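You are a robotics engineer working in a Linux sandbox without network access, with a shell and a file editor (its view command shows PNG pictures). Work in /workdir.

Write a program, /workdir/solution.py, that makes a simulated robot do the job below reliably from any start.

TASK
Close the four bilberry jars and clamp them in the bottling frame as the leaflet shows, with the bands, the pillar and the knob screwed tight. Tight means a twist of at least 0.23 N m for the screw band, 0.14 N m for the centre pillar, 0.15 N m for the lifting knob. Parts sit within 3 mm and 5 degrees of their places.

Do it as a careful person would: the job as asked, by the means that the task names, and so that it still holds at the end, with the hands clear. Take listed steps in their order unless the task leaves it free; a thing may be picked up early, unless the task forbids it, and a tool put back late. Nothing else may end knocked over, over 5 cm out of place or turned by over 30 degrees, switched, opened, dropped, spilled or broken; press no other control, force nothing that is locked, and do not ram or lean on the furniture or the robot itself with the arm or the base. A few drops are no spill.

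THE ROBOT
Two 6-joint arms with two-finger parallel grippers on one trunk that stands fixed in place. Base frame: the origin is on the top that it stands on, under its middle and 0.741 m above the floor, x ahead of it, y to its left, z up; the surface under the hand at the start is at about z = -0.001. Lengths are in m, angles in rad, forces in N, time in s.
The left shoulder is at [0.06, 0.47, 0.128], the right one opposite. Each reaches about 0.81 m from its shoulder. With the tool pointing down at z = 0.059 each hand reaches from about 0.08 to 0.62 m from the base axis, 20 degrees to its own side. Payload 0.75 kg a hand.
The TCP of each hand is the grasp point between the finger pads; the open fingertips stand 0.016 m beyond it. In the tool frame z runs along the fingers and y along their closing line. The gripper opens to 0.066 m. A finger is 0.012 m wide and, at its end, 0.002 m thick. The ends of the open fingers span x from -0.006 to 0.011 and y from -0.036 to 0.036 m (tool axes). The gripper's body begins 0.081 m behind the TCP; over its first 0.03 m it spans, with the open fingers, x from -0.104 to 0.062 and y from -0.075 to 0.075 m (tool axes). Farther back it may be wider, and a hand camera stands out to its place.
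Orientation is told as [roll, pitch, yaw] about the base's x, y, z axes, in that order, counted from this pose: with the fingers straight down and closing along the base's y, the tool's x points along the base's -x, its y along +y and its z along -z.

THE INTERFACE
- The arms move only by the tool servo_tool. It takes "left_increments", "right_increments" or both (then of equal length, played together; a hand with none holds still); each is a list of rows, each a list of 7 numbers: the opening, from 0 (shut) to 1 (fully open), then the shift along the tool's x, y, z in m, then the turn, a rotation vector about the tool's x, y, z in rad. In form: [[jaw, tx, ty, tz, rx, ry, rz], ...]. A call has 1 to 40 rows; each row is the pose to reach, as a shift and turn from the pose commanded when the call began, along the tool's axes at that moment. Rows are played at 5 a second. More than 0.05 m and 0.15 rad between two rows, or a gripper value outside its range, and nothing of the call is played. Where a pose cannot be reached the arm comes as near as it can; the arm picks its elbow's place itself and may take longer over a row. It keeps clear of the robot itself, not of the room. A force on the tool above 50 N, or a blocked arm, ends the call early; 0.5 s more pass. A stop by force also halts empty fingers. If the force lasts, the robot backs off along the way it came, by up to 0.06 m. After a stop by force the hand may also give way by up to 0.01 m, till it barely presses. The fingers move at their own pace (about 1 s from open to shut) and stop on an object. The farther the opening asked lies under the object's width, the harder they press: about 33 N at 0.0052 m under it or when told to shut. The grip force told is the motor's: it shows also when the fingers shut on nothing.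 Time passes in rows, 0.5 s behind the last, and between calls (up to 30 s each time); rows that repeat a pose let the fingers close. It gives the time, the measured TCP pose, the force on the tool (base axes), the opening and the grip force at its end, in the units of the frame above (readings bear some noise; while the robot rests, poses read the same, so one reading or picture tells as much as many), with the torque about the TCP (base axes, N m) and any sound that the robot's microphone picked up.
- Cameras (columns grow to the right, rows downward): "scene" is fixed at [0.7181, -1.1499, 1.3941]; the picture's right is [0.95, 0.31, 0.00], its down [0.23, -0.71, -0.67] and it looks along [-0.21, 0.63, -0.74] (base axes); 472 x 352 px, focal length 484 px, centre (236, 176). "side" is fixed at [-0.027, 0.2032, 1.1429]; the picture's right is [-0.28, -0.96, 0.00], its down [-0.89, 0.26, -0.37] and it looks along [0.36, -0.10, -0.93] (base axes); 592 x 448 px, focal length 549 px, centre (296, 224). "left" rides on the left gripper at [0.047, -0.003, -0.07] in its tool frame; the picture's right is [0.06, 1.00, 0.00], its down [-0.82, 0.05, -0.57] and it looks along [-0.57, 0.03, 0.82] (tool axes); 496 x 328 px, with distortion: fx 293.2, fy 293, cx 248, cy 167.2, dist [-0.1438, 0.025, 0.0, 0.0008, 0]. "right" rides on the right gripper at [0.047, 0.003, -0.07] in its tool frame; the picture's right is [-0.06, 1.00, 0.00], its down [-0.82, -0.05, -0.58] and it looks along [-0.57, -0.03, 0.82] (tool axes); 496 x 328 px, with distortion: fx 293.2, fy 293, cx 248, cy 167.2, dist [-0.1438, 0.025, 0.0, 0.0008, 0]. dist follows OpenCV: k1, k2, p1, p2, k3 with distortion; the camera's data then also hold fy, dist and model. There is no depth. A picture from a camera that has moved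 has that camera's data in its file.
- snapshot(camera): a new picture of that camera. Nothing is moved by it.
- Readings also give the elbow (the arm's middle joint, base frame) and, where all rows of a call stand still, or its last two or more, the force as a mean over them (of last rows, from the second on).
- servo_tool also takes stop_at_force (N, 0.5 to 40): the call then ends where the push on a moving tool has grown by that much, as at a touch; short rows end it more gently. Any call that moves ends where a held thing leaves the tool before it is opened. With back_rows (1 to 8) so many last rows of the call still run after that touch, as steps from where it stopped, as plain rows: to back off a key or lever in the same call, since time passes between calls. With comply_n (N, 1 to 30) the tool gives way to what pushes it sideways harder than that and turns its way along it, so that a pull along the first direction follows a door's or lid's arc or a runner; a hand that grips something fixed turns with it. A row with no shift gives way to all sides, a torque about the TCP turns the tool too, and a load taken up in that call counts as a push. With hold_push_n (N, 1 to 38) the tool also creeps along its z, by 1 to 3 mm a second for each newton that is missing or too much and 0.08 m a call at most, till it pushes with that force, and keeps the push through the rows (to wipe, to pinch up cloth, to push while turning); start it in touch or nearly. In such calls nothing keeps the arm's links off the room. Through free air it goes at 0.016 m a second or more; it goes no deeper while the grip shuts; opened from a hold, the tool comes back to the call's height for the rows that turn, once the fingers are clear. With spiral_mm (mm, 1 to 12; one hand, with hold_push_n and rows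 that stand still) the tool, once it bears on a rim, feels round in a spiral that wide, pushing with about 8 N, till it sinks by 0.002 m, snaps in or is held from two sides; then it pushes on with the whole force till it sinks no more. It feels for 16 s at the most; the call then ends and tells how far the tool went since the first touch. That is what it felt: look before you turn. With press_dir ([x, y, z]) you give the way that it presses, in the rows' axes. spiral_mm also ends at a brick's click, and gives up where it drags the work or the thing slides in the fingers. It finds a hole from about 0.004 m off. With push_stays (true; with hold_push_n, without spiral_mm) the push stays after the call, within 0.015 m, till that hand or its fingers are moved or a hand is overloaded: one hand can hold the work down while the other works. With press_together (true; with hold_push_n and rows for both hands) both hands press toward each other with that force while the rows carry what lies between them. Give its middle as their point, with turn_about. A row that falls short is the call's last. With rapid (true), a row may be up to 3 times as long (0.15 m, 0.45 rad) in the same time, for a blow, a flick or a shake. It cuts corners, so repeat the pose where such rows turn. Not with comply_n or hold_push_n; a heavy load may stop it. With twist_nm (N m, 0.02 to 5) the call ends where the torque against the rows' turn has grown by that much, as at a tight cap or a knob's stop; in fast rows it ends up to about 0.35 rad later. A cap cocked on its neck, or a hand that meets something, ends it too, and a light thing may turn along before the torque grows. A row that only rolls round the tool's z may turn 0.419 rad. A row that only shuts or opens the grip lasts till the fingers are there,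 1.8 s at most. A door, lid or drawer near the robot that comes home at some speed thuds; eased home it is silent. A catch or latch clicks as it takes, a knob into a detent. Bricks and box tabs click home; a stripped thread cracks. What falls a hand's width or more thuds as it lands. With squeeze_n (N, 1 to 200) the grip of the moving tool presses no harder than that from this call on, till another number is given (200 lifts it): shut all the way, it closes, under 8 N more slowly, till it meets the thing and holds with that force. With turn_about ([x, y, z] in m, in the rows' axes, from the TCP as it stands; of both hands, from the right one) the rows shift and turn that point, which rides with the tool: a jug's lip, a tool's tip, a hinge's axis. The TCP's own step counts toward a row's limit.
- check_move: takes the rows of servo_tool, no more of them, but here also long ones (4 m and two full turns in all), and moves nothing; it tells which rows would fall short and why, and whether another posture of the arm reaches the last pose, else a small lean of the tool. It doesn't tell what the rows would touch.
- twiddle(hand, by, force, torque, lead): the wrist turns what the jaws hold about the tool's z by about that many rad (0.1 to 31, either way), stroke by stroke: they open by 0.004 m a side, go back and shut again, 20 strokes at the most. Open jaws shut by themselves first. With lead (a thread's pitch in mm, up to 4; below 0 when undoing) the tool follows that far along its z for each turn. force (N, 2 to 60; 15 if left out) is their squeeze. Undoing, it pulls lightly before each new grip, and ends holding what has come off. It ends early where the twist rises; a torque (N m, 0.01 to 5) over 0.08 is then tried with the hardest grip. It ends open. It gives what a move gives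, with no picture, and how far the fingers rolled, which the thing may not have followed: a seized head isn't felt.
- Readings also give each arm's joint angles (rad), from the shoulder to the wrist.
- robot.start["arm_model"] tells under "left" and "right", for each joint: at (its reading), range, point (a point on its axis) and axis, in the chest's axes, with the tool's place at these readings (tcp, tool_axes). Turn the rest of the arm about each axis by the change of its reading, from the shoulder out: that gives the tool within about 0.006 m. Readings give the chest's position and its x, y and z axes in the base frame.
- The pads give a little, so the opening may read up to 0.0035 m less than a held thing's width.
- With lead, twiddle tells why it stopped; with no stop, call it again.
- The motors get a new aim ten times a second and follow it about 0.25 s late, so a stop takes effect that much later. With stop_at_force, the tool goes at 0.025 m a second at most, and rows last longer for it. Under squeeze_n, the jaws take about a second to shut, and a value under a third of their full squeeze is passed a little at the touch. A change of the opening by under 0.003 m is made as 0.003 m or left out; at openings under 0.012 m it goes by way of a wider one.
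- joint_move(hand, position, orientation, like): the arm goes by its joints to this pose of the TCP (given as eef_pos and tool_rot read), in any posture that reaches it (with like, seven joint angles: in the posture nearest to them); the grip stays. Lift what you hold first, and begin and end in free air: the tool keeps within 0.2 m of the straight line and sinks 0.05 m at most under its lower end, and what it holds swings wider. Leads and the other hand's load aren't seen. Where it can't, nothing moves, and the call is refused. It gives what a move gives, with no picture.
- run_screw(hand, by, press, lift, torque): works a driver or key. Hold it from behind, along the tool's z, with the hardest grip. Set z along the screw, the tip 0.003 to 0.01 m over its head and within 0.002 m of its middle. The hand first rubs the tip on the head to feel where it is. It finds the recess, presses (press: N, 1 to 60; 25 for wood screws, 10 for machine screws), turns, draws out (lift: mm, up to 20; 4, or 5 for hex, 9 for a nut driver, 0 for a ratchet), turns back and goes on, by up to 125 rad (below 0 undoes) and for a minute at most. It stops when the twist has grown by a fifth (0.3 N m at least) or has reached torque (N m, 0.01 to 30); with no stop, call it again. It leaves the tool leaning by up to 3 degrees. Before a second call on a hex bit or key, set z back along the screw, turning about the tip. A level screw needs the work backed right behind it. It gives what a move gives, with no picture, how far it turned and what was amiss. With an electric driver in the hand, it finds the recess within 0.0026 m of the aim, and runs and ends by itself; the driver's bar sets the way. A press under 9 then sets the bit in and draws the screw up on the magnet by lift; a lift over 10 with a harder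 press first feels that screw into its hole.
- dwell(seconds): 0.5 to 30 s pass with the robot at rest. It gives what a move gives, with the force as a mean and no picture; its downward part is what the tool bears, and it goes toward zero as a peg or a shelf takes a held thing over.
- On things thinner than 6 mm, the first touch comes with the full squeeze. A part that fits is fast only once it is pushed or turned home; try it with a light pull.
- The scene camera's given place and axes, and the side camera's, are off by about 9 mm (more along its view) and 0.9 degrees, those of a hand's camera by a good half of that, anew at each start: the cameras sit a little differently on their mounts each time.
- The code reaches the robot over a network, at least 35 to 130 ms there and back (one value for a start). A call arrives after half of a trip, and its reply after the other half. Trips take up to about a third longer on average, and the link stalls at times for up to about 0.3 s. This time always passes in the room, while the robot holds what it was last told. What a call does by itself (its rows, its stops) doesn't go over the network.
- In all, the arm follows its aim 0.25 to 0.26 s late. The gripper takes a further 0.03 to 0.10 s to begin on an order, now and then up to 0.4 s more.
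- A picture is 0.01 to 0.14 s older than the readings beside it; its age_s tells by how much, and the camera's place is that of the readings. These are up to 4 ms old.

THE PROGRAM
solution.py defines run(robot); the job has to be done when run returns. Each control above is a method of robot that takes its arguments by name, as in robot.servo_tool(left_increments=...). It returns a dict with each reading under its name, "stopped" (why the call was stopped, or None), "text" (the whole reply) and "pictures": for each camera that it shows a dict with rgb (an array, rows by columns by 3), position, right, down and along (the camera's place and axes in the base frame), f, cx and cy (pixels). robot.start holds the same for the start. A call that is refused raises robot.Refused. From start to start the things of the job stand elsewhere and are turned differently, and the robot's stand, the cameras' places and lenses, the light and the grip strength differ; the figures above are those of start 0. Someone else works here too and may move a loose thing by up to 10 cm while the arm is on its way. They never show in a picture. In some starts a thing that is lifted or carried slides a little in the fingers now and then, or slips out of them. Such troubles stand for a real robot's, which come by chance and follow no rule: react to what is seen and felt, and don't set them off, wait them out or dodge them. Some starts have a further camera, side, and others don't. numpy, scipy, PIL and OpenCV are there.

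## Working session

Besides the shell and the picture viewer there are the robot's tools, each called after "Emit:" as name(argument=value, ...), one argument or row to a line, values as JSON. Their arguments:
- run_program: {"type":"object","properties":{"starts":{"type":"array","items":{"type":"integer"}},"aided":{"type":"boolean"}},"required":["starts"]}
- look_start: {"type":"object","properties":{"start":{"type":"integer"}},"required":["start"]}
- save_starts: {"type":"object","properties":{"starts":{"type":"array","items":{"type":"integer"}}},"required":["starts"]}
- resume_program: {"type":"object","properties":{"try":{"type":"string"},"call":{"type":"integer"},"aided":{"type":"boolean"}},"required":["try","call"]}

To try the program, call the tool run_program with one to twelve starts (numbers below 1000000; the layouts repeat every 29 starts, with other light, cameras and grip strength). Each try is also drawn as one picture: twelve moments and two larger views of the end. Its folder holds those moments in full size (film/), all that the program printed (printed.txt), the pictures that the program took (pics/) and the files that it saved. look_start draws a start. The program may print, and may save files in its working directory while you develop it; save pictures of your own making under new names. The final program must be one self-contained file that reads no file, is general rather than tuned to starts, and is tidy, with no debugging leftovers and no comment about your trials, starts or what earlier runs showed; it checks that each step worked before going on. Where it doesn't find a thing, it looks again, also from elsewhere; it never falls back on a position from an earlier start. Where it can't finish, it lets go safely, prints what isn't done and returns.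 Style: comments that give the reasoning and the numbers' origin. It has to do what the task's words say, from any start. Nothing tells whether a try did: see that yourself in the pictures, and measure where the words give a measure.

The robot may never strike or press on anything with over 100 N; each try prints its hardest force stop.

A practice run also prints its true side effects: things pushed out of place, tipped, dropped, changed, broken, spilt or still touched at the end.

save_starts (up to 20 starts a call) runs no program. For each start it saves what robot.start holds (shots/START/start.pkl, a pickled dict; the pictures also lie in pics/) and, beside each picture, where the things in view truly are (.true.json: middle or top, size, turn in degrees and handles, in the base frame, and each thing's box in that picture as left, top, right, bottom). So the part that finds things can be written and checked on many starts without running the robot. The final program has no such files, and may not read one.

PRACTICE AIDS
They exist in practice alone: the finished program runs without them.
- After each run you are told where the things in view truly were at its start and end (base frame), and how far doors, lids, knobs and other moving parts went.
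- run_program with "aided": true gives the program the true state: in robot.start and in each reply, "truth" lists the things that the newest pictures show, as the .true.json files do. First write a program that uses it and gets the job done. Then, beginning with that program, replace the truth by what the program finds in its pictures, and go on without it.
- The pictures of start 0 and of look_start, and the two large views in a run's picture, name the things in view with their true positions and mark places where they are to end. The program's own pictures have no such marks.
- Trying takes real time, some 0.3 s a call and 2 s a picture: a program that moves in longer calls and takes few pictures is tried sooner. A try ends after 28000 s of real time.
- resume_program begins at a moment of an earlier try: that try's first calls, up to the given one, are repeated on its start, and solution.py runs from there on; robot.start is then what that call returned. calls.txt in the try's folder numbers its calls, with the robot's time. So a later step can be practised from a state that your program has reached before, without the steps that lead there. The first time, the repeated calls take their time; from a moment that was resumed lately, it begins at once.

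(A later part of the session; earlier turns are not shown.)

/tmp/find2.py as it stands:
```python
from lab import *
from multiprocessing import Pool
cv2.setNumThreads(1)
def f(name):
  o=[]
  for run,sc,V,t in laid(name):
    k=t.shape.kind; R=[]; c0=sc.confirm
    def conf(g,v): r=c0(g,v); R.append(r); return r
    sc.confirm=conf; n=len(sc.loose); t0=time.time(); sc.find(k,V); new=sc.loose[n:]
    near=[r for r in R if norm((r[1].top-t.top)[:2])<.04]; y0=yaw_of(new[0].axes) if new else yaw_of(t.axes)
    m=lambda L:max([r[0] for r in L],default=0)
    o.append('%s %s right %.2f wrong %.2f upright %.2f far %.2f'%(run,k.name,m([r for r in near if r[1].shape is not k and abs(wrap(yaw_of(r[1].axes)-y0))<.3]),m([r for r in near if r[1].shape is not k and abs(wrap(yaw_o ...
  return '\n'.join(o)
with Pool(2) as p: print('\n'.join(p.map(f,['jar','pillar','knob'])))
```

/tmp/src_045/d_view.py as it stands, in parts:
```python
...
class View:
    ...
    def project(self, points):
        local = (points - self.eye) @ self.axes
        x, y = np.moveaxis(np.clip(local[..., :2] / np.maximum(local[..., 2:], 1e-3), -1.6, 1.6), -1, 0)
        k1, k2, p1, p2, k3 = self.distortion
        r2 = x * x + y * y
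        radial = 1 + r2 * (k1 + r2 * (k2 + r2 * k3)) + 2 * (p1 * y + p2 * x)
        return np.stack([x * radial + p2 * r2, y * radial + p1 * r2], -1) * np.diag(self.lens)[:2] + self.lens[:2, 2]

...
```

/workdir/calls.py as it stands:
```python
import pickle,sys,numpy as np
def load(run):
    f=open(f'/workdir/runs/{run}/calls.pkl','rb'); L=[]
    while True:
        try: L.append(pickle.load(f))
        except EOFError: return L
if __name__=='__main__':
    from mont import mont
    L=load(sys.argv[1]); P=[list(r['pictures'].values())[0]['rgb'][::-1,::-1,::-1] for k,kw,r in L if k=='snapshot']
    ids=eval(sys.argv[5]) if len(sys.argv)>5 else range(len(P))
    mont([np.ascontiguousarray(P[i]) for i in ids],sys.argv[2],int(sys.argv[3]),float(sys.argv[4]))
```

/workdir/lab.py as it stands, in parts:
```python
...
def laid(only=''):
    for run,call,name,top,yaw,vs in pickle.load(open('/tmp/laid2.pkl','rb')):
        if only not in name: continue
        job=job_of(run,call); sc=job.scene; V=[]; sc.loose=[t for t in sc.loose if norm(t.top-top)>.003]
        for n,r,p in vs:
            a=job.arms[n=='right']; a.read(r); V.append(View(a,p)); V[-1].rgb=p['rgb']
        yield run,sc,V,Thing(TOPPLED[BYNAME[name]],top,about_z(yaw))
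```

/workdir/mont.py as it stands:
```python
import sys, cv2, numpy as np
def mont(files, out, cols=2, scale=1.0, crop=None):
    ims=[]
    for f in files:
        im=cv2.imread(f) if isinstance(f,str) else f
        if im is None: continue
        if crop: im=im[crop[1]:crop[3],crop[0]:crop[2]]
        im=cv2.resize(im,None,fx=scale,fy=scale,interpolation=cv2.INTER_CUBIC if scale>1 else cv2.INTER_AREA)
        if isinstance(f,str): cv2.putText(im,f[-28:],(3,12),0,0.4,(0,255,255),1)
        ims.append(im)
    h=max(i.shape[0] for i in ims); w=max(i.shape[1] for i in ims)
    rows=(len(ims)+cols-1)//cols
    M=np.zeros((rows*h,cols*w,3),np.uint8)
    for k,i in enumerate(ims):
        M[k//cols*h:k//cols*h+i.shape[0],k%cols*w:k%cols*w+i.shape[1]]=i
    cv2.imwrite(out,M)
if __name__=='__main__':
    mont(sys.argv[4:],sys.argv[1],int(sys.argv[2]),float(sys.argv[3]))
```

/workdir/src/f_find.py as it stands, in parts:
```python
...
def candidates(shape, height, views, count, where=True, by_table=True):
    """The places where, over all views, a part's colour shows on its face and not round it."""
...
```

```bash
cd /workdir && cat src/h_plan.py; (S="1 9 17 25" python3 - < /tmp/plan.py > /tmp/after.txt; diff /tmp/before.txt /tmp/after.txt | head -30)
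```

```text
# ----------------------------------------------------------------------------------------
# Planning grips and ways
# ----------------------------------------------------------------------------------------

# How deep under a part's top the pads touch it, how far the fingertips reach beyond that, its
# width there, the squeeze, where its axis lies in the tool's x and y, how wide the fingers gape.
Grip = namedtuple("Grip", "touch beyond width squeeze x y gape", defaults=(0.0, 0.0, OPEN))
GRIPS = {JAR: Grip(0.044, 0, 0.052, 30, 0.002), RING: Grip(0.002, 0.002, 0.004, 15, 0.003, -0.0213, 0.016),
         DISC: Grip(0.0025, 0.003, 0.045, 15, 0.003), BAND: Grip(0.008, 0.005, 0.052, 20),
         PILLAR: Grip(0.008, 0.008, 0.022, 30), PLATE: Grip(0.008, 0.007, 0.0295, 33, 0.002),
         KNOB: Grip(0.007, 0.005, 0.038, 20), TOPPLED[JAR]: Grip(0.026, 0.005, 0.052, 30, 0.002),
         TOPPLED[PILLAR]: Grip(0.011, 0.005, 0.0235, 30, 0.002), TOPPLED[KNOB]: Grip(0.019, 0.005, 0.038, 20, 0.002)}
# A ring on its peg can only be taken across. A squeeze would fold it, so it is cradled: with the
# fingertips on the rack's board it lies just above the pads, which stand out by a millimetre.
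CRADLE = Grip(0.002, 0.013, 0.0448, 200, 0.003, 0, 0.053)
PADS = np.array([0.003, 0, TIP])  # midway between the fingertips, in the tool frame
# Points on the open hand: the fingers' tips, middles and roots, the camera, the body, which is
# a cross of the fingers' rail and a long block, and the wrist.
HAND = np.array([(x, side * y, z) for side in (1, -1) for xs, y, z in
                 [((-6, 11), 36, 16), ((-14, 15), 49, -15), ((-22, 22), 62, -48), ((47, 60), 20, -68),
                  ((-30, 0, 30), 75, -81), ((-35, 35), 50, -81), (range(-118, 63, 30), 24, -81),
                  ((-30, 30), 75, -111), ((-104, 62), 24, -111), ((-30, 30), 30, -160), ((-30, 30), 30, -220)]
                 for x in xs]) * MM
CRUISE = 0.21  # the TCP's height on long ways: a carried jar then clears the others by 4 cm
YAWS = np.arange(24) * np.pi / 12
LEANS = np.array([-0.4, -0.3, -0.2, -0.1, 0, 0.05, 0.1, 0.2, 0.3, 0.4, 0.5, 0.6, 0.7, 0.8])
DETOUR = 8  # what a second grip is reckoned to cost, where a lean of 0.3 rad costs 1

Leg = namedtuple("Leg", "cost arm grip take put target")  # take and put are the tool's axes


def grip_place(part, grip, axes):
    """The TCP's place for gripping a part with these tool axes."""
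    normal = part.axes[:, 2]
    across = unit(axes[..., 1] - np.multiply.outer(axes[..., 1] @ normal / normal[2], UP))
    return part.top - grip.touch * normal - grip.y * across - axes @ [grip.x, 0, TIP - grip.beyond]


def first_look(scene, part, grip, axes):
    """Where the TCP halts before a loose part: above the jars, and back along the camera's line
    of sight to the fingertips, which lies 0.47 rad off the tool's axis."""
    tcp = grip_place(part, grip._replace(y=0), axes)
    rise = np.maximum(scene.table + 0.135 - tcp[..., 2:], 0.05)
    return tcp + rise * UP - np.minimum(rise * np.tan(0.47 + lean_of(axes))[..., None], 0.08) * ahead_of(axes)


def cruising(scene, arm, tcp, axes):
    """The place over a pose from which a long way starts, with the elbow well bent."""
    return arm.within_reach(tcp + np.maximum(scene.table + CRUISE - tcp[..., 2:], 0) * UP, axes, 0.55)


def tucked(arm, tcp, radius):
    """The place drawn in to a radius from the shoulder."""
    offset = (tcp - arm.links.shoulder) * [1, 1, 0]
    return tcp - unit(offset) * np.maximum(norm(offset) - radius, 0)[..., None]


def lookout(scene, seat, grip, axes):
    """Where the TCP halts before a seat: the camera sees past the held part, which clears the jars."""
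    back = {JAR: 0.07, RING: 0.005, DISC: 0.07, PLATE: 0.03}.get(seat.shape, 0.1) + 0.06 * lean_of(axes)
    rise = max(scene.table + 0.12 - seat.foot[2], FITS[seat.shape].entry + 0.025)
    beside = grip._replace(y=-grip.y / 2)
    return grip_place(seat, beside, axes) + rise * UP - ahead_of(axes) * back[..., None]


def crowding(scene, tcp, axes, but=(), hand=HAND):
    """A cost for each pose that grows as the hand comes nearer than 25 mm to anything."""
    points = tcp[..., None, :] + hand @ np.swapaxes(axes, -1, -2)
    cells = np.moveaxis((points - GRID[0, 0])[..., :2] / CELL, -1, 0)
    # The leaflet's stand, the one tall thing near the work, leans back by a quarter.
    gaps = [ndimage.map_coordinates(scene.room, cells, order=1, mode="nearest") + 0.25 * points[..., 2],
            gap_to_trunk(points) - 0.012]
    gaps += [np.maximum(thing.gap(points), points[..., 2] - thing.top[2] - thing.shape.above)
             for thing in scene.things(but) if thing.gap(tcp).min() < 0.15]
    return ((np.clip(0.025 - np.min(gaps, -1), 0, 0.04) / 0.012) ** 4).sum(0)


def grip_costs(scene, arm, part, grip, axes):
    """How awkward it is to hold a part at its place with each of these axes, and to lift it."""
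    tcp, seated = grip_place(part, grip, axes), scene.frame.gap(part.top) < 0
    raised = tcp + (0.01 + seated * FITS[part.shape.kind].entry) * UP
    lifted = raised + 0.04 * UP
    halt = arm.within_reach((lookout if seated else first_look)(scene, part, grip, axes), axes)
    places = np.array([tcp, halt, cruising(scene, arm, tcp, axes), cruising(scene, arm, halt, axes)])
    possible = arm.reaches(places, axes).all(0) & (norm(arm.within_reach(raised, axes) - raised) < 1e-6)
    if part.top[0] < 0.06:  # from behind the post, the only way out is toward the shoulder
        places = np.array([*places, *(tucked(arm, places[2], radius) for radius in (0.58, 0.52, 0.46, 0.4))])
    angles = arm.angles_for(tcp, axes)
    but = [thing for thing in scene.things() if thing.gap(part.top) < 0]
    # A nearly straight elbow makes the height unsteady, by up to 3 mm.
    cost = (crowding(scene, places, axes, but).max(0) + norm(arm.within_reach(lifted, axes, 0.5) - lifted) / 0.01
            + (lean_of(axes) / (0.07 if grip is CRADLE else 0.3)) ** 2 + (lean_of(axes) < -0.01)
            + (angles[..., 3] / 0.4) ** 2 + (angles[..., 5] / 2.2) ** 2 + (0.7 / np.maximum(angles[..., 2], 0.1)) ** 4)
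    if part.askew:  # a wall is taken where it is highest, anything else where it is level
        cost += ((axes[..., :2, 1] @ unit(part.axes[:2, 2]) - np.sign(grip.y)) / 0.2) ** 2
    if seated and FITS[part.shape].thread:  # the wrist's roll does the screwing, so its axis should stand plumb
        cost += (tilt_of(axes) / 0.02) ** 2
    return np.where(possible, cost, np.inf)


def grip_axes(part, by_flats=True):
    """The tool axes to choose from, by lean and yaw. What has flat sides is taken by two of them."""
    sides = part.shape.sides if by_flats else 0
    yaws = yaw_of(part.axes) + np.pi / 2 + np.arange(sides) * 2 * np.pi / sides if sides else YAWS
    return tool_axes(yaws, LEANS[:, None])


def best_legs(scene, arms, parts, grip, targets):
    """The easiest way to carry each part to each target. It stays level, so the tool keeps its lean."""
    def options(things, by_flats):
        choices = [grip_axes(thing, by_flats) for thing in things]
        return [(thing, axes, np.array([grip_costs(scene, arm, thing, grip, axes) for arm in arms]))
                for thing, axes in zip(things, choices)]

    legs = []
    for (_, takes, take_costs), (target, puts, put_costs) in itertools.product(
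            options(parts, True), options(targets, parts[0].shape is JAR)):
        costs = take_costs[..., :, None] + put_costs[..., None, :]
        arm, lean, take, put = np.unravel_index(costs.argmin(), costs.shape)
        legs.append(Leg(costs.min(), arms[arm], grip, takes[lean, take], puts[lean, put], target))
    return legs


def best_leg(scene, arms, part, grip, target):
    return best_legs(scene, arms, [part], grip, [target])[0]


def free_spots(scene, part, shape):
    """Places on the bare table, between a part and the frame, where it could be laid down in this shape."""
    points = GRID[::6, ::6] + (scene.table + shape.height) * UP
    gaps = np.min([scene.room[::6, ::6]] + [thing.gap(points) for thing in scene.things([part])], 0)
    points = points[gaps > min(shape.width / 2 + 0.022, gaps.max() - MM)]
    nearest = np.argsort(norm((points - (2 * scene.frame.top + part.top) / 3) * [0.6, 1, 0]))[:50]
    return [Thing(shape, point) for point in points[nearest]]


def next_pair(scene, arms, shape):
    """Which part goes to which stack next, so that all of its kind go most easily.

    The hardest jar goes first, while the frame is still open; of the others the easiest does.
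    What lies loose on the frame is in the way, and so goes before all.
    """
    parts, stacks = scene.lying(shape), scene.waiting(shape)
    parts = [part for part in parts if scene.frame.gap(part.top) < 0] or parts
    legs = best_legs(scene, arms, parts, GRIPS[shape], [scene.seat(stack, shape) for stack in stacks])
    costs = np.minimum([leg.cost for leg in legs], 100).reshape(len(parts), -1)
    pairs = sorted(zip(*linear_sum_assignment(costs)), key=lambda pair: costs[pair], reverse=shape is JAR)
    return parts[pairs[0][0]], stacks[pairs[0][1]]


def righting(scene, arms, part):
    """A leg that stands a toppled part up or, if it lies badly for that, lays it better.

    The hand takes it from its upper end and leans through a right angle. That is so divided
    that the gripper's block clears the table at the start, and its camera at the end.
    """
    def costs(arm, things, lean):
        return np.array([grip_costs(scene, arm, thing, GRIPS[thing.shape], tool_axes(yaws, lean)) for thing in things])

    yaws, back, ahead, legs = yaw_of(part.axes) + np.pi / 2 + YAWS, -0.68, np.pi / 2 - 0.68, []
    stands, beds = free_spots(scene, part, part.shape.kind), free_spots(scene, part, part.shape)
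    standing = {arm: costs(arm, stands, ahead) for arm in arms}
    onward = DETOUR / 2 + np.min([costs(arm, beds, back) + standing[arm].min() for arm in arms], 0)
    for arm in arms:
        options = [(0, back, ahead, stands, standing[arm])]
        for lean in (-0.3, 0, 0.2, 0.4, 0.6):
            laying = costs(arm, beds, lean)
            options += [(take, lean, lean, beds, laying + np.roll(onward, take, 1)) for take in (0, len(yaws) // 2)]
        for take, first, last, spots, puts in options:
            spot, put = np.unravel_index(puts.argmin(), puts.shape)
            legs.append(Leg(costs(arm, [part], first)[0, take] + puts.min(), arm, GRIPS[part.shape],
                            tool_axes(yaws[take], first), tool_axes(yaws[put], last), spots[spot]))
    return min(legs, key=lambda leg: leg.cost)


def detour(scene, arms, part, seat):
    """A leg to a handier place on the table, for a part that lies badly; or None.

    A ring goes on its jar only by its wall and from the bare table, for that grip is exact.
    """
    if part.shape is not part.shape.kind:
        if (leg := righting(scene, arms, part)).cost == np.inf:
            raise Trouble(f"the toppled {part.shape.name} is out of reach")
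        return leg
    grip = GRIPS[part.shape]
    grips, direct = [grip], np.inf
    if part.askew:
        grips = [grip, grip._replace(y=-grip.y)]
    elif part.shape is RING and abs(part.top[2] - scene.table - PEG_TOP) < 0.006:
        grips = [CRADLE]
    else:
        direct = best_leg(scene, arms, part, grip, seat).cost
    if direct < DETOUR:
        return None
    spots = free_spots(scene, part, part.shape)
    legs = [leg for first in dict.fromkeys(grips) for leg in best_legs(scene, arms, [part], first, spots)]
    # If no place is handy, one nearer to the seat will do for now.
    costs = [0.5 * leg.cost + min(onward.cost, 60 + 100 * norm(leg.target.top - seat.top))
             for leg, onward in zip(legs, itertools.cycle(best_legs(scene, arms, spots, grip, [seat])))]
    return legs[np.argmin(costs)] if min(costs) + DETOUR < direct else None


def way_to_table(scene, arm):
    """A leg that rids a hand of the part that it holds."""
    puts, legs = tool_axes(YAWS, lean_of(arm.held.axes.T)), []
    for spot in free_spots(scene, arm.tool.outside(arm.held), arm.held.shape):
        costs = grip_costs(scene, arm, spot, arm.grip, puts)
        spot.axes = about_z(YAWS[costs.argmin()])
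        legs.append(Leg(costs.min(), arm, arm.grip, None, puts[costs.argmin()], spot))
    return min(legs, key=lambda leg: leg.cost)


def stroke_range(scene, arm, stack, planned):
    """The wrist's rolls, round the present one, through which the hand can turn without a touch."""
    # A leaning hand cants the part by the lean times the angle turned; 0.03 rad is harmless.
    steps = np.arange(0, max(0.03 / max(tilt_of(planned), 0.005), 0.6), 0.05)
    hand, ends = HAND.copy(), []
    hand[HAND[:, 2] > -0.05, 1] -= np.sign(HAND[HAND[:, 2] > -0.05, 1]) * max(OPEN - arm.width - 0.012, 0) / 2
    for turns in (-steps, steps):
        rolls, axes = arm.angles[5] + turns, arm.axes @ about_z(turns)
        crowded = crowding(scene, arm.tcp, axes, stack, hand)
        free = (crowded < crowded[0] + 2) & (rolls > arm.links.low[5] + 0.1) & (rolls < arm.links.high[5] - 0.45)
        ends.append(rolls[max(np.cumprod(free).sum() - 1, 0)])
    return min(ends[0], ends[1] - 1.1), ends[1]


def route(scene, arm, tcp, axes):
    """Up, round the shoulder and down. Where something is in the way, the hand keeps nearer to
    the shoulder, or does its turning on the spot: first, last, or in the open."""
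    def cost(way):
        places, tools = (np.array(column) for column in zip(*way))
        return crowding(scene, places, tools, hand=hand).max() + 100 * (~arm.reaches(places, tools)).any()

    tcp, hand, ways = arm.within_reach(tcp, axes), HAND, []
    if arm.held and arm.held.shape is PLATE:
        hand = np.vstack([HAND, arm.held.at(PLATE.edges(UP)[0][::4])])
    first, last = (cruising(scene, arm, arm.tcp, arm.axes), arm.axes), (cruising(scene, arm, tcp, axes), axes)
    in_the_open = arm.polar_pose(1.0, 0.3, scene.table + CRUISE)[0]
    for radius, turning in itertools.product((1, 0.42, 0.32, 0.22), range(4)):
        leave, arrive = ((tucked(arm, place, radius), tool) for place, tool in (first, last))
        spots = [[], [leave[0]], [arrive[0]], [in_the_open]][turning]
        stops = [first, leave, *((spot, pose[1]) for spot in spots for pose in (first, last)), arrive, last]
        way = [(arm.within_reach(*pose, 0.55), pose[1]) for pair in itertools.pairwise(stops) for pose in arm.arc(*pair)]
        ways.append((cost(way), way))
        if ways[-1][0] < cost([first, last]) + 1:
            break
    way = min(ways, key=lambda entry: entry[0] + 0.02 * len(entry[1]))[1]
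    return between((arm.tcp, arm.axes), first, 0.025, 1) + way + between(last, (tcp, axes), 0.025, 1)


2c2
< 17 1458 Dband Dband
---
> 17 1461 Dband Dband
```

```bash
cd /workdir && cat src/c_shapes.py src/d_view.py; cat /tmp/after.txt
```

```text
# ----------------------------------------------------------------------------------------
# The parts' shapes
# ----------------------------------------------------------------------------------------

MM = 0.001
NEAR, FAR, WHOLE = 1, -1, 0  # the half of a rim that shows as an edge, seen from the camera


def circle(radius, count=40):
    """Points of an outline (mm) and their outward normals."""
    normals = about_z(np.arange(count) * 2 * np.pi / count)[:, :2, 0]
    return radius * normals, normals


def flats(half, length, count, sides=4, middle=(0, 0)):
    """The same for the straight stretches of a regular polygon."""
    turns = about_z(np.arange(sides) * 2 * np.pi / sides)[:, None, :2]
    points = half * turns[..., 0] + np.linspace(-0.5, 0.5, count)[:, None] * length * turns[..., 1]
    return points.reshape(-1, 2) + middle, np.repeat(turns[:, 0, :, 0], count, 0)


def rounded_square(half, corner):
    points, normals = circle(corner)
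    return points + (half - corner) * np.sign(normals.round(6)), normals


class Shape:
    """A kind of part, told in mm from the middle of its top face.

    `rims` are (outline, depth under the top, visible half); `walls` are (outline, from depth,
    to depth) and give the two upright edges of the silhouette. As an obstacle it is a prism
    of this `width` and `height` with rounded corners; its upper end lies `above` the top.
    """

    def __init__(self, name, width, height, rims=(), walls=(), sides=0, corner=None, above=0):
        self.name, self.rims, self.walls, self.sides = name, rims, walls, sides
        self.width, self.height, self.above = width * MM, height * MM, above * MM
        self.corner, self.kind = corner * MM if corner else self.width / 2, self

    def edges(self, eye):
        """Points on the edges that show from `eye`, and the edges' directions there."""
        points, tangents = [], []
        for (outline, normals), depth, half in self.rims:
            facing = (unit(eye[:2] / MM - outline) * normals).sum(1)
            shown = (facing * half > 0.1) | (half == WHOLE)
            points.append(np.column_stack([outline, np.full(len(outline), -depth)])[shown])
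            tangents.append(np.cross(UP, np.pad(normals, [(0, 0), (0, 1)]))[shown])
        for (outline, _), upper, lower in self.walls:
            if norm(eye[:2] / MM) > 1.3 * norm(outline).max():
                aside = wrap(bearing(eye[:2] / MM - outline) - bearing(eye))
                for corner in outline[[aside.argmin(), aside.argmax()]]:
                    depths = np.arange(upper + 2, lower - 1, 4)
                    points.append(np.column_stack([np.tile(corner, (len(depths), 1)), -depths]))
                    tangents.append(np.tile(UP, (len(depths), 1)))
        return np.vstack(points) * MM, np.vstack(tangents)


class Toppled(Shape):
    """A `kind` of part that lies on its side, with its upper end toward y. It is told from above
    the point on its axis that is `middle` from that end. Its edges are the joint outline of its
    `neck` and `body`, and that of a `mark` on it; each is spanned by some (outline, depth)."""

    def __init__(self, kind, middle, neck, body, mark=()):
        super().__init__(kind.name, max(kind.width, kind.height) / MM, kind.width / MM, sides=2)
        top, axes = np.array([0, middle * MM, -kind.width / 2]), rotation([-np.pi / 2, 0, 0]) @ about_z(np.pi / 2)
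        self.kind, self.standing = kind, (top, axes)
        self.pieces = [top + MM * np.vstack([np.insert(outline, 2, -depth, 1) for (outline, _), depth in piece]) @ axes.T
                       for piece in (neck, body, mark) if piece]

    def edges(self, eye):
        def flat(points):
            return np.float32((points - eye)[:, :2] / (points - eye)[:, 2:])

        hulls, found = [piece[cv2.convexHull(flat(piece), returnPoints=False)[:, 0]] for piece in self.pieces], []
        for k, hull in enumerate(hulls):
            sides = np.roll(hull, -1, 0) - hull
            starts = np.cumsum([0, *norm(sides)])
            along = np.arange(MM, starts[-1], 2 * MM)
            side = np.searchsorted(starts, along) - 1
            points = hull[side] + (along - starts[side])[:, None] * unit(sides)[side]
            shown = [k == 2 or cv2.pointPolygonTest(flat(hulls[1 - k]), point, False) < 0 for point in flat(points)]
            found.append((points[shown], unit(sides)[side][shown]))
        return np.concatenate(found, 1)


# The sizes are read off close pictures of the parts.
POCKETS = [(x, y) for x in (-56, 56) for y in (-56, 56)]
FRAME = Shape("bottling frame", 200, 32, sides=4, corner=2,
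              rims=[(flats(100, 190, 32), 0, WHOLE), (flats(100, 170, 8), 28, NEAR)]
              + [(flats(26.6, 46, 8, middle=pocket), 0.3, WHOLE) for pocket in POCKETS])
JAR = Shape("jar", 52, 81, sides=4, corner=11.5,
            rims=[(circle(16.8), 0.5, WHOLE), (circle(22.3), 4, FAR), (circle(16.6), 11.7, FAR),
                  (circle(24.3), 16.4, NEAR), (flats(26, 26, 8), 79, NEAR), (flats(22.8, 30, 8), 76.3, NEAR),
                  (flats(25.8, 28, 6), 26, FAR)],
            walls=[(rounded_square(26, 11.5), 28, 76), (rounded_square(22.7, 6.5), 28, 76)])
MOUTH = Shape("jar", 52, 81, rims=JAR.rims[:4])
RING = Shape("sealing ring", 47, 4,
             rims=[(circle(23.25), 0, FAR), (circle(23.15), 3.4, NEAR), (circle(19.35), 0.2, WHOLE)])
DISC = Shape("glass disc", 46, 12, rims=[(circle(22.8), 0.4, FAR), (circle(22.65), 5.3, NEAR)])
BAND = Shape("screw band", 53, 20, rims=[(circle(25.4), 0.2, FAR), (circle(17.55), 0, WHOLE)],
             walls=[(circle(25.75), 0, 20)])
HEXAGON = flats(11.1, 12.8, 2, 6)
PILLAR = Shape("centre pillar", 22, 62, sides=6, above=33,
               rims=[(flats(11.1, 8, 4, 6), 0, WHOLE), (flats(11.1, 8, 4, 6), 62, NEAR), (circle(3.3, 12), -33, FAR)],
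               walls=[(HEXAGON, 0, 62), (circle(3.5), -30, -2)])
PLATE = Shape("keeper plate", 176, 22, above=-18,
              rims=[(circle(13.8), 0.3, WHOLE), (circle(4.1, 16), 0, WHOLE), (circle(87.7, 80), 19, WHOLE)])
KNOB = Shape("lifting knob", 38, 25,
             rims=[(circle(18.8), 0.7, FAR), (circle(18.5), 15.4, NEAR), (circle(17.8), 0, NEAR)],
             walls=[(circle(19), 1, 16)])
# The parts that are tall enough to stay on their sides after a fall.
TOPPLED = {
    JAR: Toppled(JAR, 44, [(circle(19.3), 1), (circle(23), 5), (circle(23), 17)],
                 [(circle(22.3), 17), (rounded_square(26, 11.5), 26), (rounded_square(26, 11.5), 77),
                  (rounded_square(22.5, 8), 80.5)]),
    PILLAR: Toppled(PILLAR, 28, [(circle(4), -33), (circle(4), 0)], [(HEXAGON, 0), (HEXAGON, 62)],
                    [(flats(-11.1, 12.8, 2, 1), depth) for depth in (0, 62)]),  # the upper flat shines
    KNOB: Toppled(KNOB, 7, [(circle(11.5), 14), (circle(11.5), 25)],
                  [(circle(17.6), -1.8), (circle(19.4), 2), (circle(19.4), 10), (circle(18.2), 14.4)])}
SPOT = Shape("seat", 1, 1)  # the middle of a pocket or of the frame, level with the frame's top
RACK = Shape("ring rack", 96, 12)  # the stretch of the rack's board round one peg
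ARM_BASE = [Shape("base plate", 212, 20, corner=2), Shape("waist", 186, 165)]
TRUNK_FOOT = Shape("trunk's foot", 106, 80)


class Thing:
    """A part with its pose: the middle of its top face, and its axes."""

    def __init__(self, shape, top, axes=np.eye(3)):
        self.shape, self.top, self.axes = shape, np.array(top, float), axes

    def moved(self, twist):
        return Thing(self.shape, self.top + twist[:3], rotation(twist[3:]) @ self.axes)

    def at(self, points):
        return self.top + np.asarray(points) @ self.axes.T

    @property
    def foot(self):
        return self.at([0, 0, -self.shape.height])

    @property
    def askew(self):
        """Whether it leans by more than a fit errs (3 degrees)."""
        return tilt_of(self.axes) > 0.052

    def inside(self, other):
        """Another thing as told from this one."""
        return Thing(other.shape, (other.top - self.top) @ self.axes, self.axes.T @ other.axes)

    def outside(self, other):
        """The reverse of `inside`."""
        return Thing(other.shape, self.at(other.top), self.axes @ other.axes)

    def become(self, other):
        self.top, self.axes = other.top, other.axes

    def gap(self, points):
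        """How far points lie beside it, seen from above."""
        straight = self.shape.width / 2 - self.shape.corner
        x, y = np.moveaxis(abs((points - self.top)[..., :2] @ self.axes[:2, :2]) - straight, -1, 0)
        return np.hypot(np.maximum(x, 0), np.maximum(y, 0)) + np.minimum(np.maximum(x, y), 0) - self.shape.corner

    def hides(self, points, eye, margin=MM):
        """Whether the lines of sight to these points pass through it."""
        sight, offset = eye - points, (self.top - points)[..., :2]
        heights = self.top[2] + np.array([-self.shape.height, self.shape.above])
        first, last = (np.clip((z - points[..., 2]) / sight[..., 2], 0, 1) for z in heights)
        nearest = np.clip((offset * sight[..., :2]).sum(-1) / (norm(sight[..., :2]) ** 2 + 1e-9), first, last)
        return (last > first) & (self.gap(points + nearest[..., None] * sight) < margin)


# ----------------------------------------------------------------------------------------
# Measuring in a picture
# ----------------------------------------------------------------------------------------

# The corners of a finger's outline as its camera sees it: tool axes, y from the pad outward.
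FINGER = np.array([[15, 15.4, -15], [9, 0.3, 16.8], [-1, -0.1, 15.9], [-18.1, 4.75, -30]]) * MM
EDGE_NOISE = 0.3  # pixels


def sample(image, pixels):
    """The image at fractional pixels, which come as an array of rows."""
    return cv2.remap(image, np.ascontiguousarray(pixels, np.float32), None, cv2.INTER_LINEAR,
                     borderMode=cv2.BORDER_REPLICATE)


class Fingers:
    """The two fingers as a shape that can be looked for, to tell where the camera sits."""

    def __init__(self, width):
        self.outlines = np.array([(FINGER + [0, width / 2, 0]) * [1, side, 1] for side in (1, -1)])

    def edges(self, _eye):
        sides = np.diff(self.outlines, axis=1)[:, :, None]
        points = self.outlines[:, :-1, None] + np.linspace(0.12, 0.88, 12)[:, None] * sides
        return points.reshape(-1, 3), unit(np.broadcast_to(sides, points.shape).reshape(-1, 3))


class View:
    """A picture of a hand camera, with what its arm read at that moment."""

    def __init__(self, arm, picture):
        self.arm, self.angles, self.read_pose, self.width = arm, arm.angles, arm.read_pose, arm.width
        # The lens data count from a pixel's corner, arrays from its middle.
        self.lens = np.array([[picture["f"], 0, picture["cx"] - 0.5],
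                              [0, picture.get("fy", picture["f"]), picture["cy"] - 0.5], [0, 0, 1]])
        self.distortion = np.array(picture.get("dist", np.zeros(5)), float)
        self.image = cv2.GaussianBlur(np.asarray(picture["rgb"], np.float32), (0, 0), 0.7)
        slopes = [cv2.Sobel(self.image, cv2.CV_32F, *order, scale=1 / 8) for order in ((1, 0), (0, 1))]
        squares = (slopes[0] + 1j * slopes[1]) ** 2
        power = abs(squares).sum(2)
        # Twice the angle of each edge's normal, as a vector whose length is 1 on the crest of a
        # clear edge and falls to 0 beside it and in the grain, which the median power measures.
        doubled = squares.sum(2) / (cv2.dilate(power, np.ones((3, 3))) + 6 * np.median(power))
        self.grooves = np.dstack([doubled.real, doubled.imag]).astype(np.float32)
        self.wobble = np.zeros(6)  # what the calibration leaves of this one pose's error
        self.update()

    def colours(self):
        return Colours(self, self.arm.table_tint)

    def update(self):
        tcp, tool = self.arm.true_pose(self.angles, self.read_pose)
        self.tcp, self.tool = tcp + self.wobble[:3], rotation(self.wobble[3:]) @ tool
        shift, turn = self.arm.mount()
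        self.eye, self.axes = self.tcp + self.tool @ shift, self.tool @ turn

    def project(self, points):
        local = (points - self.eye) @ self.axes
        x, y = np.moveaxis(np.clip(local[..., :2] / np.maximum(local[..., 2:], 1e-3), -1.6, 1.6), -1, 0)
        k1, k2, p1, p2, k3 = self.distortion
        r2 = x * x + y * y
        radial = 1 + r2 * (k1 + r2 * (k2 + r2 * k3)) + 2 * (p1 * y + p2 * x)
        return np.stack([x * radial + p2 * r2, y * radial + p1 * r2], -1) * np.diag(self.lens)[:2] + self.lens[:2, 2]

    def rays(self, pixels):
        """Lines of sight in the camera's axes."""
        flat = cv2.undistortPointsIter(pixels.reshape(-1, 1, 2), self.lens, self.distortion, None, None,
                                       (cv2.TERM_CRITERIA_COUNT, 20, 0))
        return unit(np.column_stack([flat[:, 0], np.ones(len(flat))]))

    def covers(self, points):
        pixels = self.project(points)
        return ((pixels > 3) & (pixels < np.array(self.image.shape[1::-1]) - 4)).all(-1)

    def shows(self, points, others=()):
        """Whether points lie in the picture, and neither behind a finger nor behind `others`."""
        shown = self.covers(points)
        local, eye = (points - self.tcp) @ self.tool, self.arm.mount()[0]
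        sight = unit(local - eye)
        for side, outline in zip((1, -1), Fingers(self.width).outlines - eye):
            outward = side * unit(np.cross(outline[:-1], outline[1:]))
            shown &= (sight @ outward.T > 0.012).any(-1) | (side * local[..., 1] < self.width / 2 - MM)
        for other in others:
            shown &= ~other.hides(points, self.eye)
        return shown

    def normals(self, points, tangents):
        """The pixels of edge points, and the edges' normals in the picture."""
        pixels = self.project(points)
        return pixels, unit(self.project(points + 1e-4 * tangents) - pixels)[..., ::-1] * [1, -1]

    def edges_near(self, pixels, normals, window):
        """For each point the best edge on its normal within `window` pixels, and its clearness."""
        steps = np.arange(-window - 1, window + 1.1, 0.5)
        line, along = pixels[:, None] + steps[:, None] * normals[:, None], normals[:, None, ::-1] * [1, -1]
        colours = np.mean([sample(self.image, line + k * along) for k in (-1.2, 0, 1.2)], 0)
        slope = norm(colours[:, 2:] - colours[:, :-2])
        before, here, after = slope[:, :-2], slope[:, 1:-1], slope[:, 2:]
        clear = np.maximum(agreement(sample(self.grooves, line[:, 2:-2]), normals[:, None]), 0)
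        clear *= (here >= before) & (here > after)
        pick = np.arange(len(line)), (clear * here**0.3 * np.exp(-(steps[2:-2] / window) ** 2)).argmax(1)
        summit = 0.25 * (before - after)[pick] / np.minimum((before - 2 * here + after)[pick], -1e-6)
        return pixels + (steps[2:-2][pick[1]] + np.clip(summit, -0.5, 0.5))[:, None] * normals, clear[pick]


def agreement(grooves, normals):
    """1 on a clear edge with this normal, -1 on one across it, 0 on a plain."""
    x, y = np.moveaxis(normals, -1, 0)
    return grooves[..., 0] * (x * x - y * y) + grooves[..., 1] * 2 * x * y


class Sighting:
    """A shape fitted to the edges of one picture.

    `spread` tells how far the guess may be off: shifts and turns, along `axes`. The result is
    `thing`; `seen` is the share of its edges in view, `support` the share of those found.
    """

    def __init__(self, view, guess, spread, others=(), axes=np.eye(3)):
        self.view, self.guess, self.others = view, guess, others
        self.freedom = np.kron(np.eye(2), axes) * spread
        self.thing, self.support = guess, 0.0
        self.trace(guess)
        if len(self.points) > 15:
            self.settle(self.search())

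    def trace(self, thing):
        points, tangents = thing.shape.edges((self.view.eye - thing.top) @ thing.axes)
        own = isinstance(thing.shape, Fingers)
        shown = self.view.covers(thing.at(points)) if own else self.view.shows(thing.at(points), self.others)
        self.points, self.tangents, self.seen = points[shown], tangents[shown], shown.mean()

    def search(self):
        """Breeds poses: the best of a random lot have offspring ever nearer to them."""
        view, guess, random = self.view, self.guess, np.random.default_rng(0)
        reach = norm(self.freedom[:3]).max() * view.lens[0, 0] / norm(guess.top - view.eye)
        lot = random.normal(size=(1200, 6))
        lot[0] = 0
        for step in (0.45, 0.25, 0.12, 0.06, 0.02, 0):
            grooves = cv2.GaussianBlur(view.grooves, (0, 0), np.clip(reach * step / 4, 0.5, 4))
            twists, every = lot @ self.freedom.T, 1 + len(self.points) // 90
            turns = np.swapaxes(rotation(twists[:, 3:]) @ guess.axes, 1, 2)
            pixels, normals = view.normals(guess.top + twists[:, None, :3] + self.points[::every] @ turns,
                                           self.tangents[::every] @ turns)
            match = agreement(sample(grooves, pixels), normals).mean(1)
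            best = lot[np.argsort(-match * np.exp(-0.01 * (lot**2).sum(1)))[:20]]
            lot = np.vstack([best, np.repeat(best, 20, 0) + step * random.normal(size=(400, 6))])
            # Round edges outvote the faint ones that tell a jar's turn, so that is tried anew.
            lot[20::3, 5] = random.normal(size=134)
        return best[0]

    def settle(self, state):
        """Least squares on the nearest edges, with ever less patience for strays."""
        for window in (4, 3, 2, 1.5, 1.5):
            self.thing = self.guess.moved(self.freedom @ state)
            self.trace(self.thing)
            if len(self.points) < 8:
                return
            pixels, normals = self.view.normals(self.thing.at(self.points), self.tangents @ self.thing.axes.T)
            found, self.clear = self.view.edges_near(pixels, normals, window)
            # Each edge is kept as the plane through it and the camera.
            self.planes = unit(np.cross(self.view.rays(found), self.view.rays(found + normals[:, ::-1] * [1, -1])))
            for _ in range(3):
                misses, slopes, weights = self.equations(self.thing, window / 4)
                slopes = slopes @ self.freedom
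                state = state - np.linalg.solve((slopes.T * weights) @ slopes + np.eye(6),
                                                (slopes.T * weights) @ misses + state)
                self.thing = self.guess.moved(self.freedom @ state)
        self.support = np.mean((abs(misses) < 0.9) & (self.clear > 0.25))

    def equations(self, thing, patience):
        """How far each edge is missed (pixels), how that changes as the thing moves, and weights."""
        offsets, planes = self.points @ thing.axes.T, self.planes @ self.view.axes.T
        sight = thing.top + offsets - self.view.eye
        planes = planes * (self.view.lens[0, 0] / norm(sight))[:, None]
        misses = (planes * sight).sum(1)
        # Neighbouring points err alike, so four of them count as one.
        weights = self.clear / (1 + (misses / patience) ** 2) / (4 * EDGE_NOISE**2)
        return misses, np.hstack([planes, np.cross(offsets, planes)]), weights


1 1447 Dband Dband Dband
17 1461 Dband Dband
25 1461 band:30/l0.1 Dband Dband Dknob
9 1367 Dband Dband
```

```bash
cd /workdir && time python3 - < /tmp/find2.py
```

```text
048_start1 jar right 0.00 wrong 0.00 upright 0.00 far 0.00[] 11 1s
048_start15 jar right 0.76 wrong 0.50 upright 0.00 far 0.00[(True, [-1.0, -4.0], 0.01)] 20 3s
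048_start17 jar right 0.75 wrong 0.53 upright 0.00 far 0.00[(True, [-2.0, 6.0], -0.01)] 10 3s
048_start19 jar right 0.77 wrong 0.44 upright 0.00 far 0.00[(True, [-2.0, 6.0], -0.01)] 10 2s
048_start22 jar right 0.72 wrong 0.48 upright 0.00 far 0.00[(True, [1.0, -1.0], -0.02)] 19 3s
048_start25 jar right 0.78 wrong 0.48 upright 0.00 far 0.00[(True, [-2.0, 0.0], 0.01)] 11 3s
048_start5 jar right 0.69 wrong 0.46 upright 0.00 far 0.00[(True, [-1.0, -5.0], 0.01)] 18 2s
048_start9 jar right 0.75 wrong 0.49 upright 0.00 far 0.00[(True, [-2.0, 3.0], -0.0)] 21 3s
047_start142 jar right 0.63 wrong 0.00 upright 0.00 far 0.00[(True, [-1.0, 0.0], 0.01)] 28 2s
048_start1 centre pillar right 0.66 wrong 0.59 upright 0.00 far 0.54[(True, [-8.0, 2.0], 0.01)] 41 5s
048_start15 centre pillar right 0.00 wrong 0.00 upright 0.00 far 0.00[] 27 3s
048_start17 centre pillar right 0.67 wrong 0.62 upright 0.00 far 0.47[(True, [16.0, -32.0], 0.32)] 48 5s
048_start19 centre pillar right 0.69 wrong 0.65 upright 0.00 far 0.44[(True, [-10.0, 10.0], 0.01)] 34 4s
048_start22 centre pillar right 0.00 wrong 0.00 upright 0.00 far 0.48[] 34 4s
048_start5 centre pillar right 0.66 wrong 0.64 upright 0.00 far 0.44[(True, [3.0, 2.0], -0.06)] 41 5s
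048_start9 centre pillar right 0.77 wrong 0.71 upright 0.00 far 0.00[(True, [4.0, 4.0], 0.01)] 35 4s
048_start1 lifting knob right 0.66 wrong 0.40 upright 0.00 far 0.00[(True, [5.0, -2.0], 0.07)] 29 3s
048_start15 lifting knob right 0.84 wrong 0.60 upright 0.00 far 0.00[(True, [3.0, 2.0], -0.01)] 47 5s
048_start17 lifting knob right 0.00 wrong 0.00 upright 0.00 far 0.89[(True, [-56.0, -13.0], -2.24)] 60 6s
048_start19 lifting knob right 0.79 wrong 0.55 upright 0.47 far 0.41[(True, [3.0, 3.0], -0.01)] 50 4s
048_start22 lifting knob right 0.82 wrong 0.53 upright 0.46 far 0.00[(True, [-6.0, 2.0], -0.02)] 64 4s
048_start25 lifting knob right 0.82 wrong 0.53 upright 0.47 far 0.58[(True, [-5.0, 4.0], -0.03)] 50 5s
048_start5 lifting knob right 0.78 wrong 0.44 upright 0.43 far 0.00[(True, [1.0, 0.0], 0.04)] 26 3s
048_start9 lifting knob right 0.74 wrong 0.34 upright 0.42 far 0.52[(True, [-3.0, 5.0], -0.02)] 30 3s
044_start92 lifting knob right 0.75 wrong 0.45 upright 0.00 far 0.00[(True, [0.0, -0.0], -0.0)] 44 5s
real	1m3.102s
user	1m28.660s
sys	0m2.985s
```

```bash
cd /workdir && cat > /tmp/a.py <<'E'
from lab import *
ims=[]
for name,runs in (('jar',['048_start1']),('pillar',['048_start15','048_start22'])):
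  for run,sc,V,t in laid(name):
    if run not in runs: continue
    c=candidates(t.shape,sc.table+t.shape.height,V,8,sc.top)
    print(run,len(V),[(((g.top-t.top)[:2]*1e3).round().tolist(),round(float(v),2)) for g,v in c])
    row=[]
    for v in V[:3]:
        p=v.project(t.top); k=3; M=np.array([[k,0,180-k*p[0]],[0,k,180-k*p[1]]]); row.append(cv2.warpAffine(np.ascontiguousarray(v.rgb[...,::-1]),M,(360,360),flags=cv2.INTER_CUBIC))
    ims.append(np.hstack(row))
cv2.imwrite('/tmp/o.png',np.vstack(ims))
E
python3 - < /tmp/a.py
```

```text
048_start1 3 [([208.0, -68.0], 0.21), ([196.0, 44.0], 0.2), ([276.0, 72.0], 0.14), ([-12.0, 20.0], 0.08)]
048_start15 3 [([148.0, -152.0], 0.91), ([-148.0, -340.0], 0.84), ([-156.0, -252.0], 0.78), ([172.0, -384.0], 0.54), ([236.0, 344.0], 0.54), ([124.0, -336.0], 0.53), ([-64.0, -388.0], 0.53), ([208.0, 20.0], 0.51)]
048_start22 3 [([-92.0, -280.0], 0.79), ([256.0, -216.0], 0.74), ([-176.0, 144.0], 0.67), ([-40.0, -68.0], 0.59), ([308.0, -164.0], 0.53), ([312.0, 36.0], 0.5), ([4.0, -344.0], 0.49), ([-120.0, 112.0], 0.46)]
```

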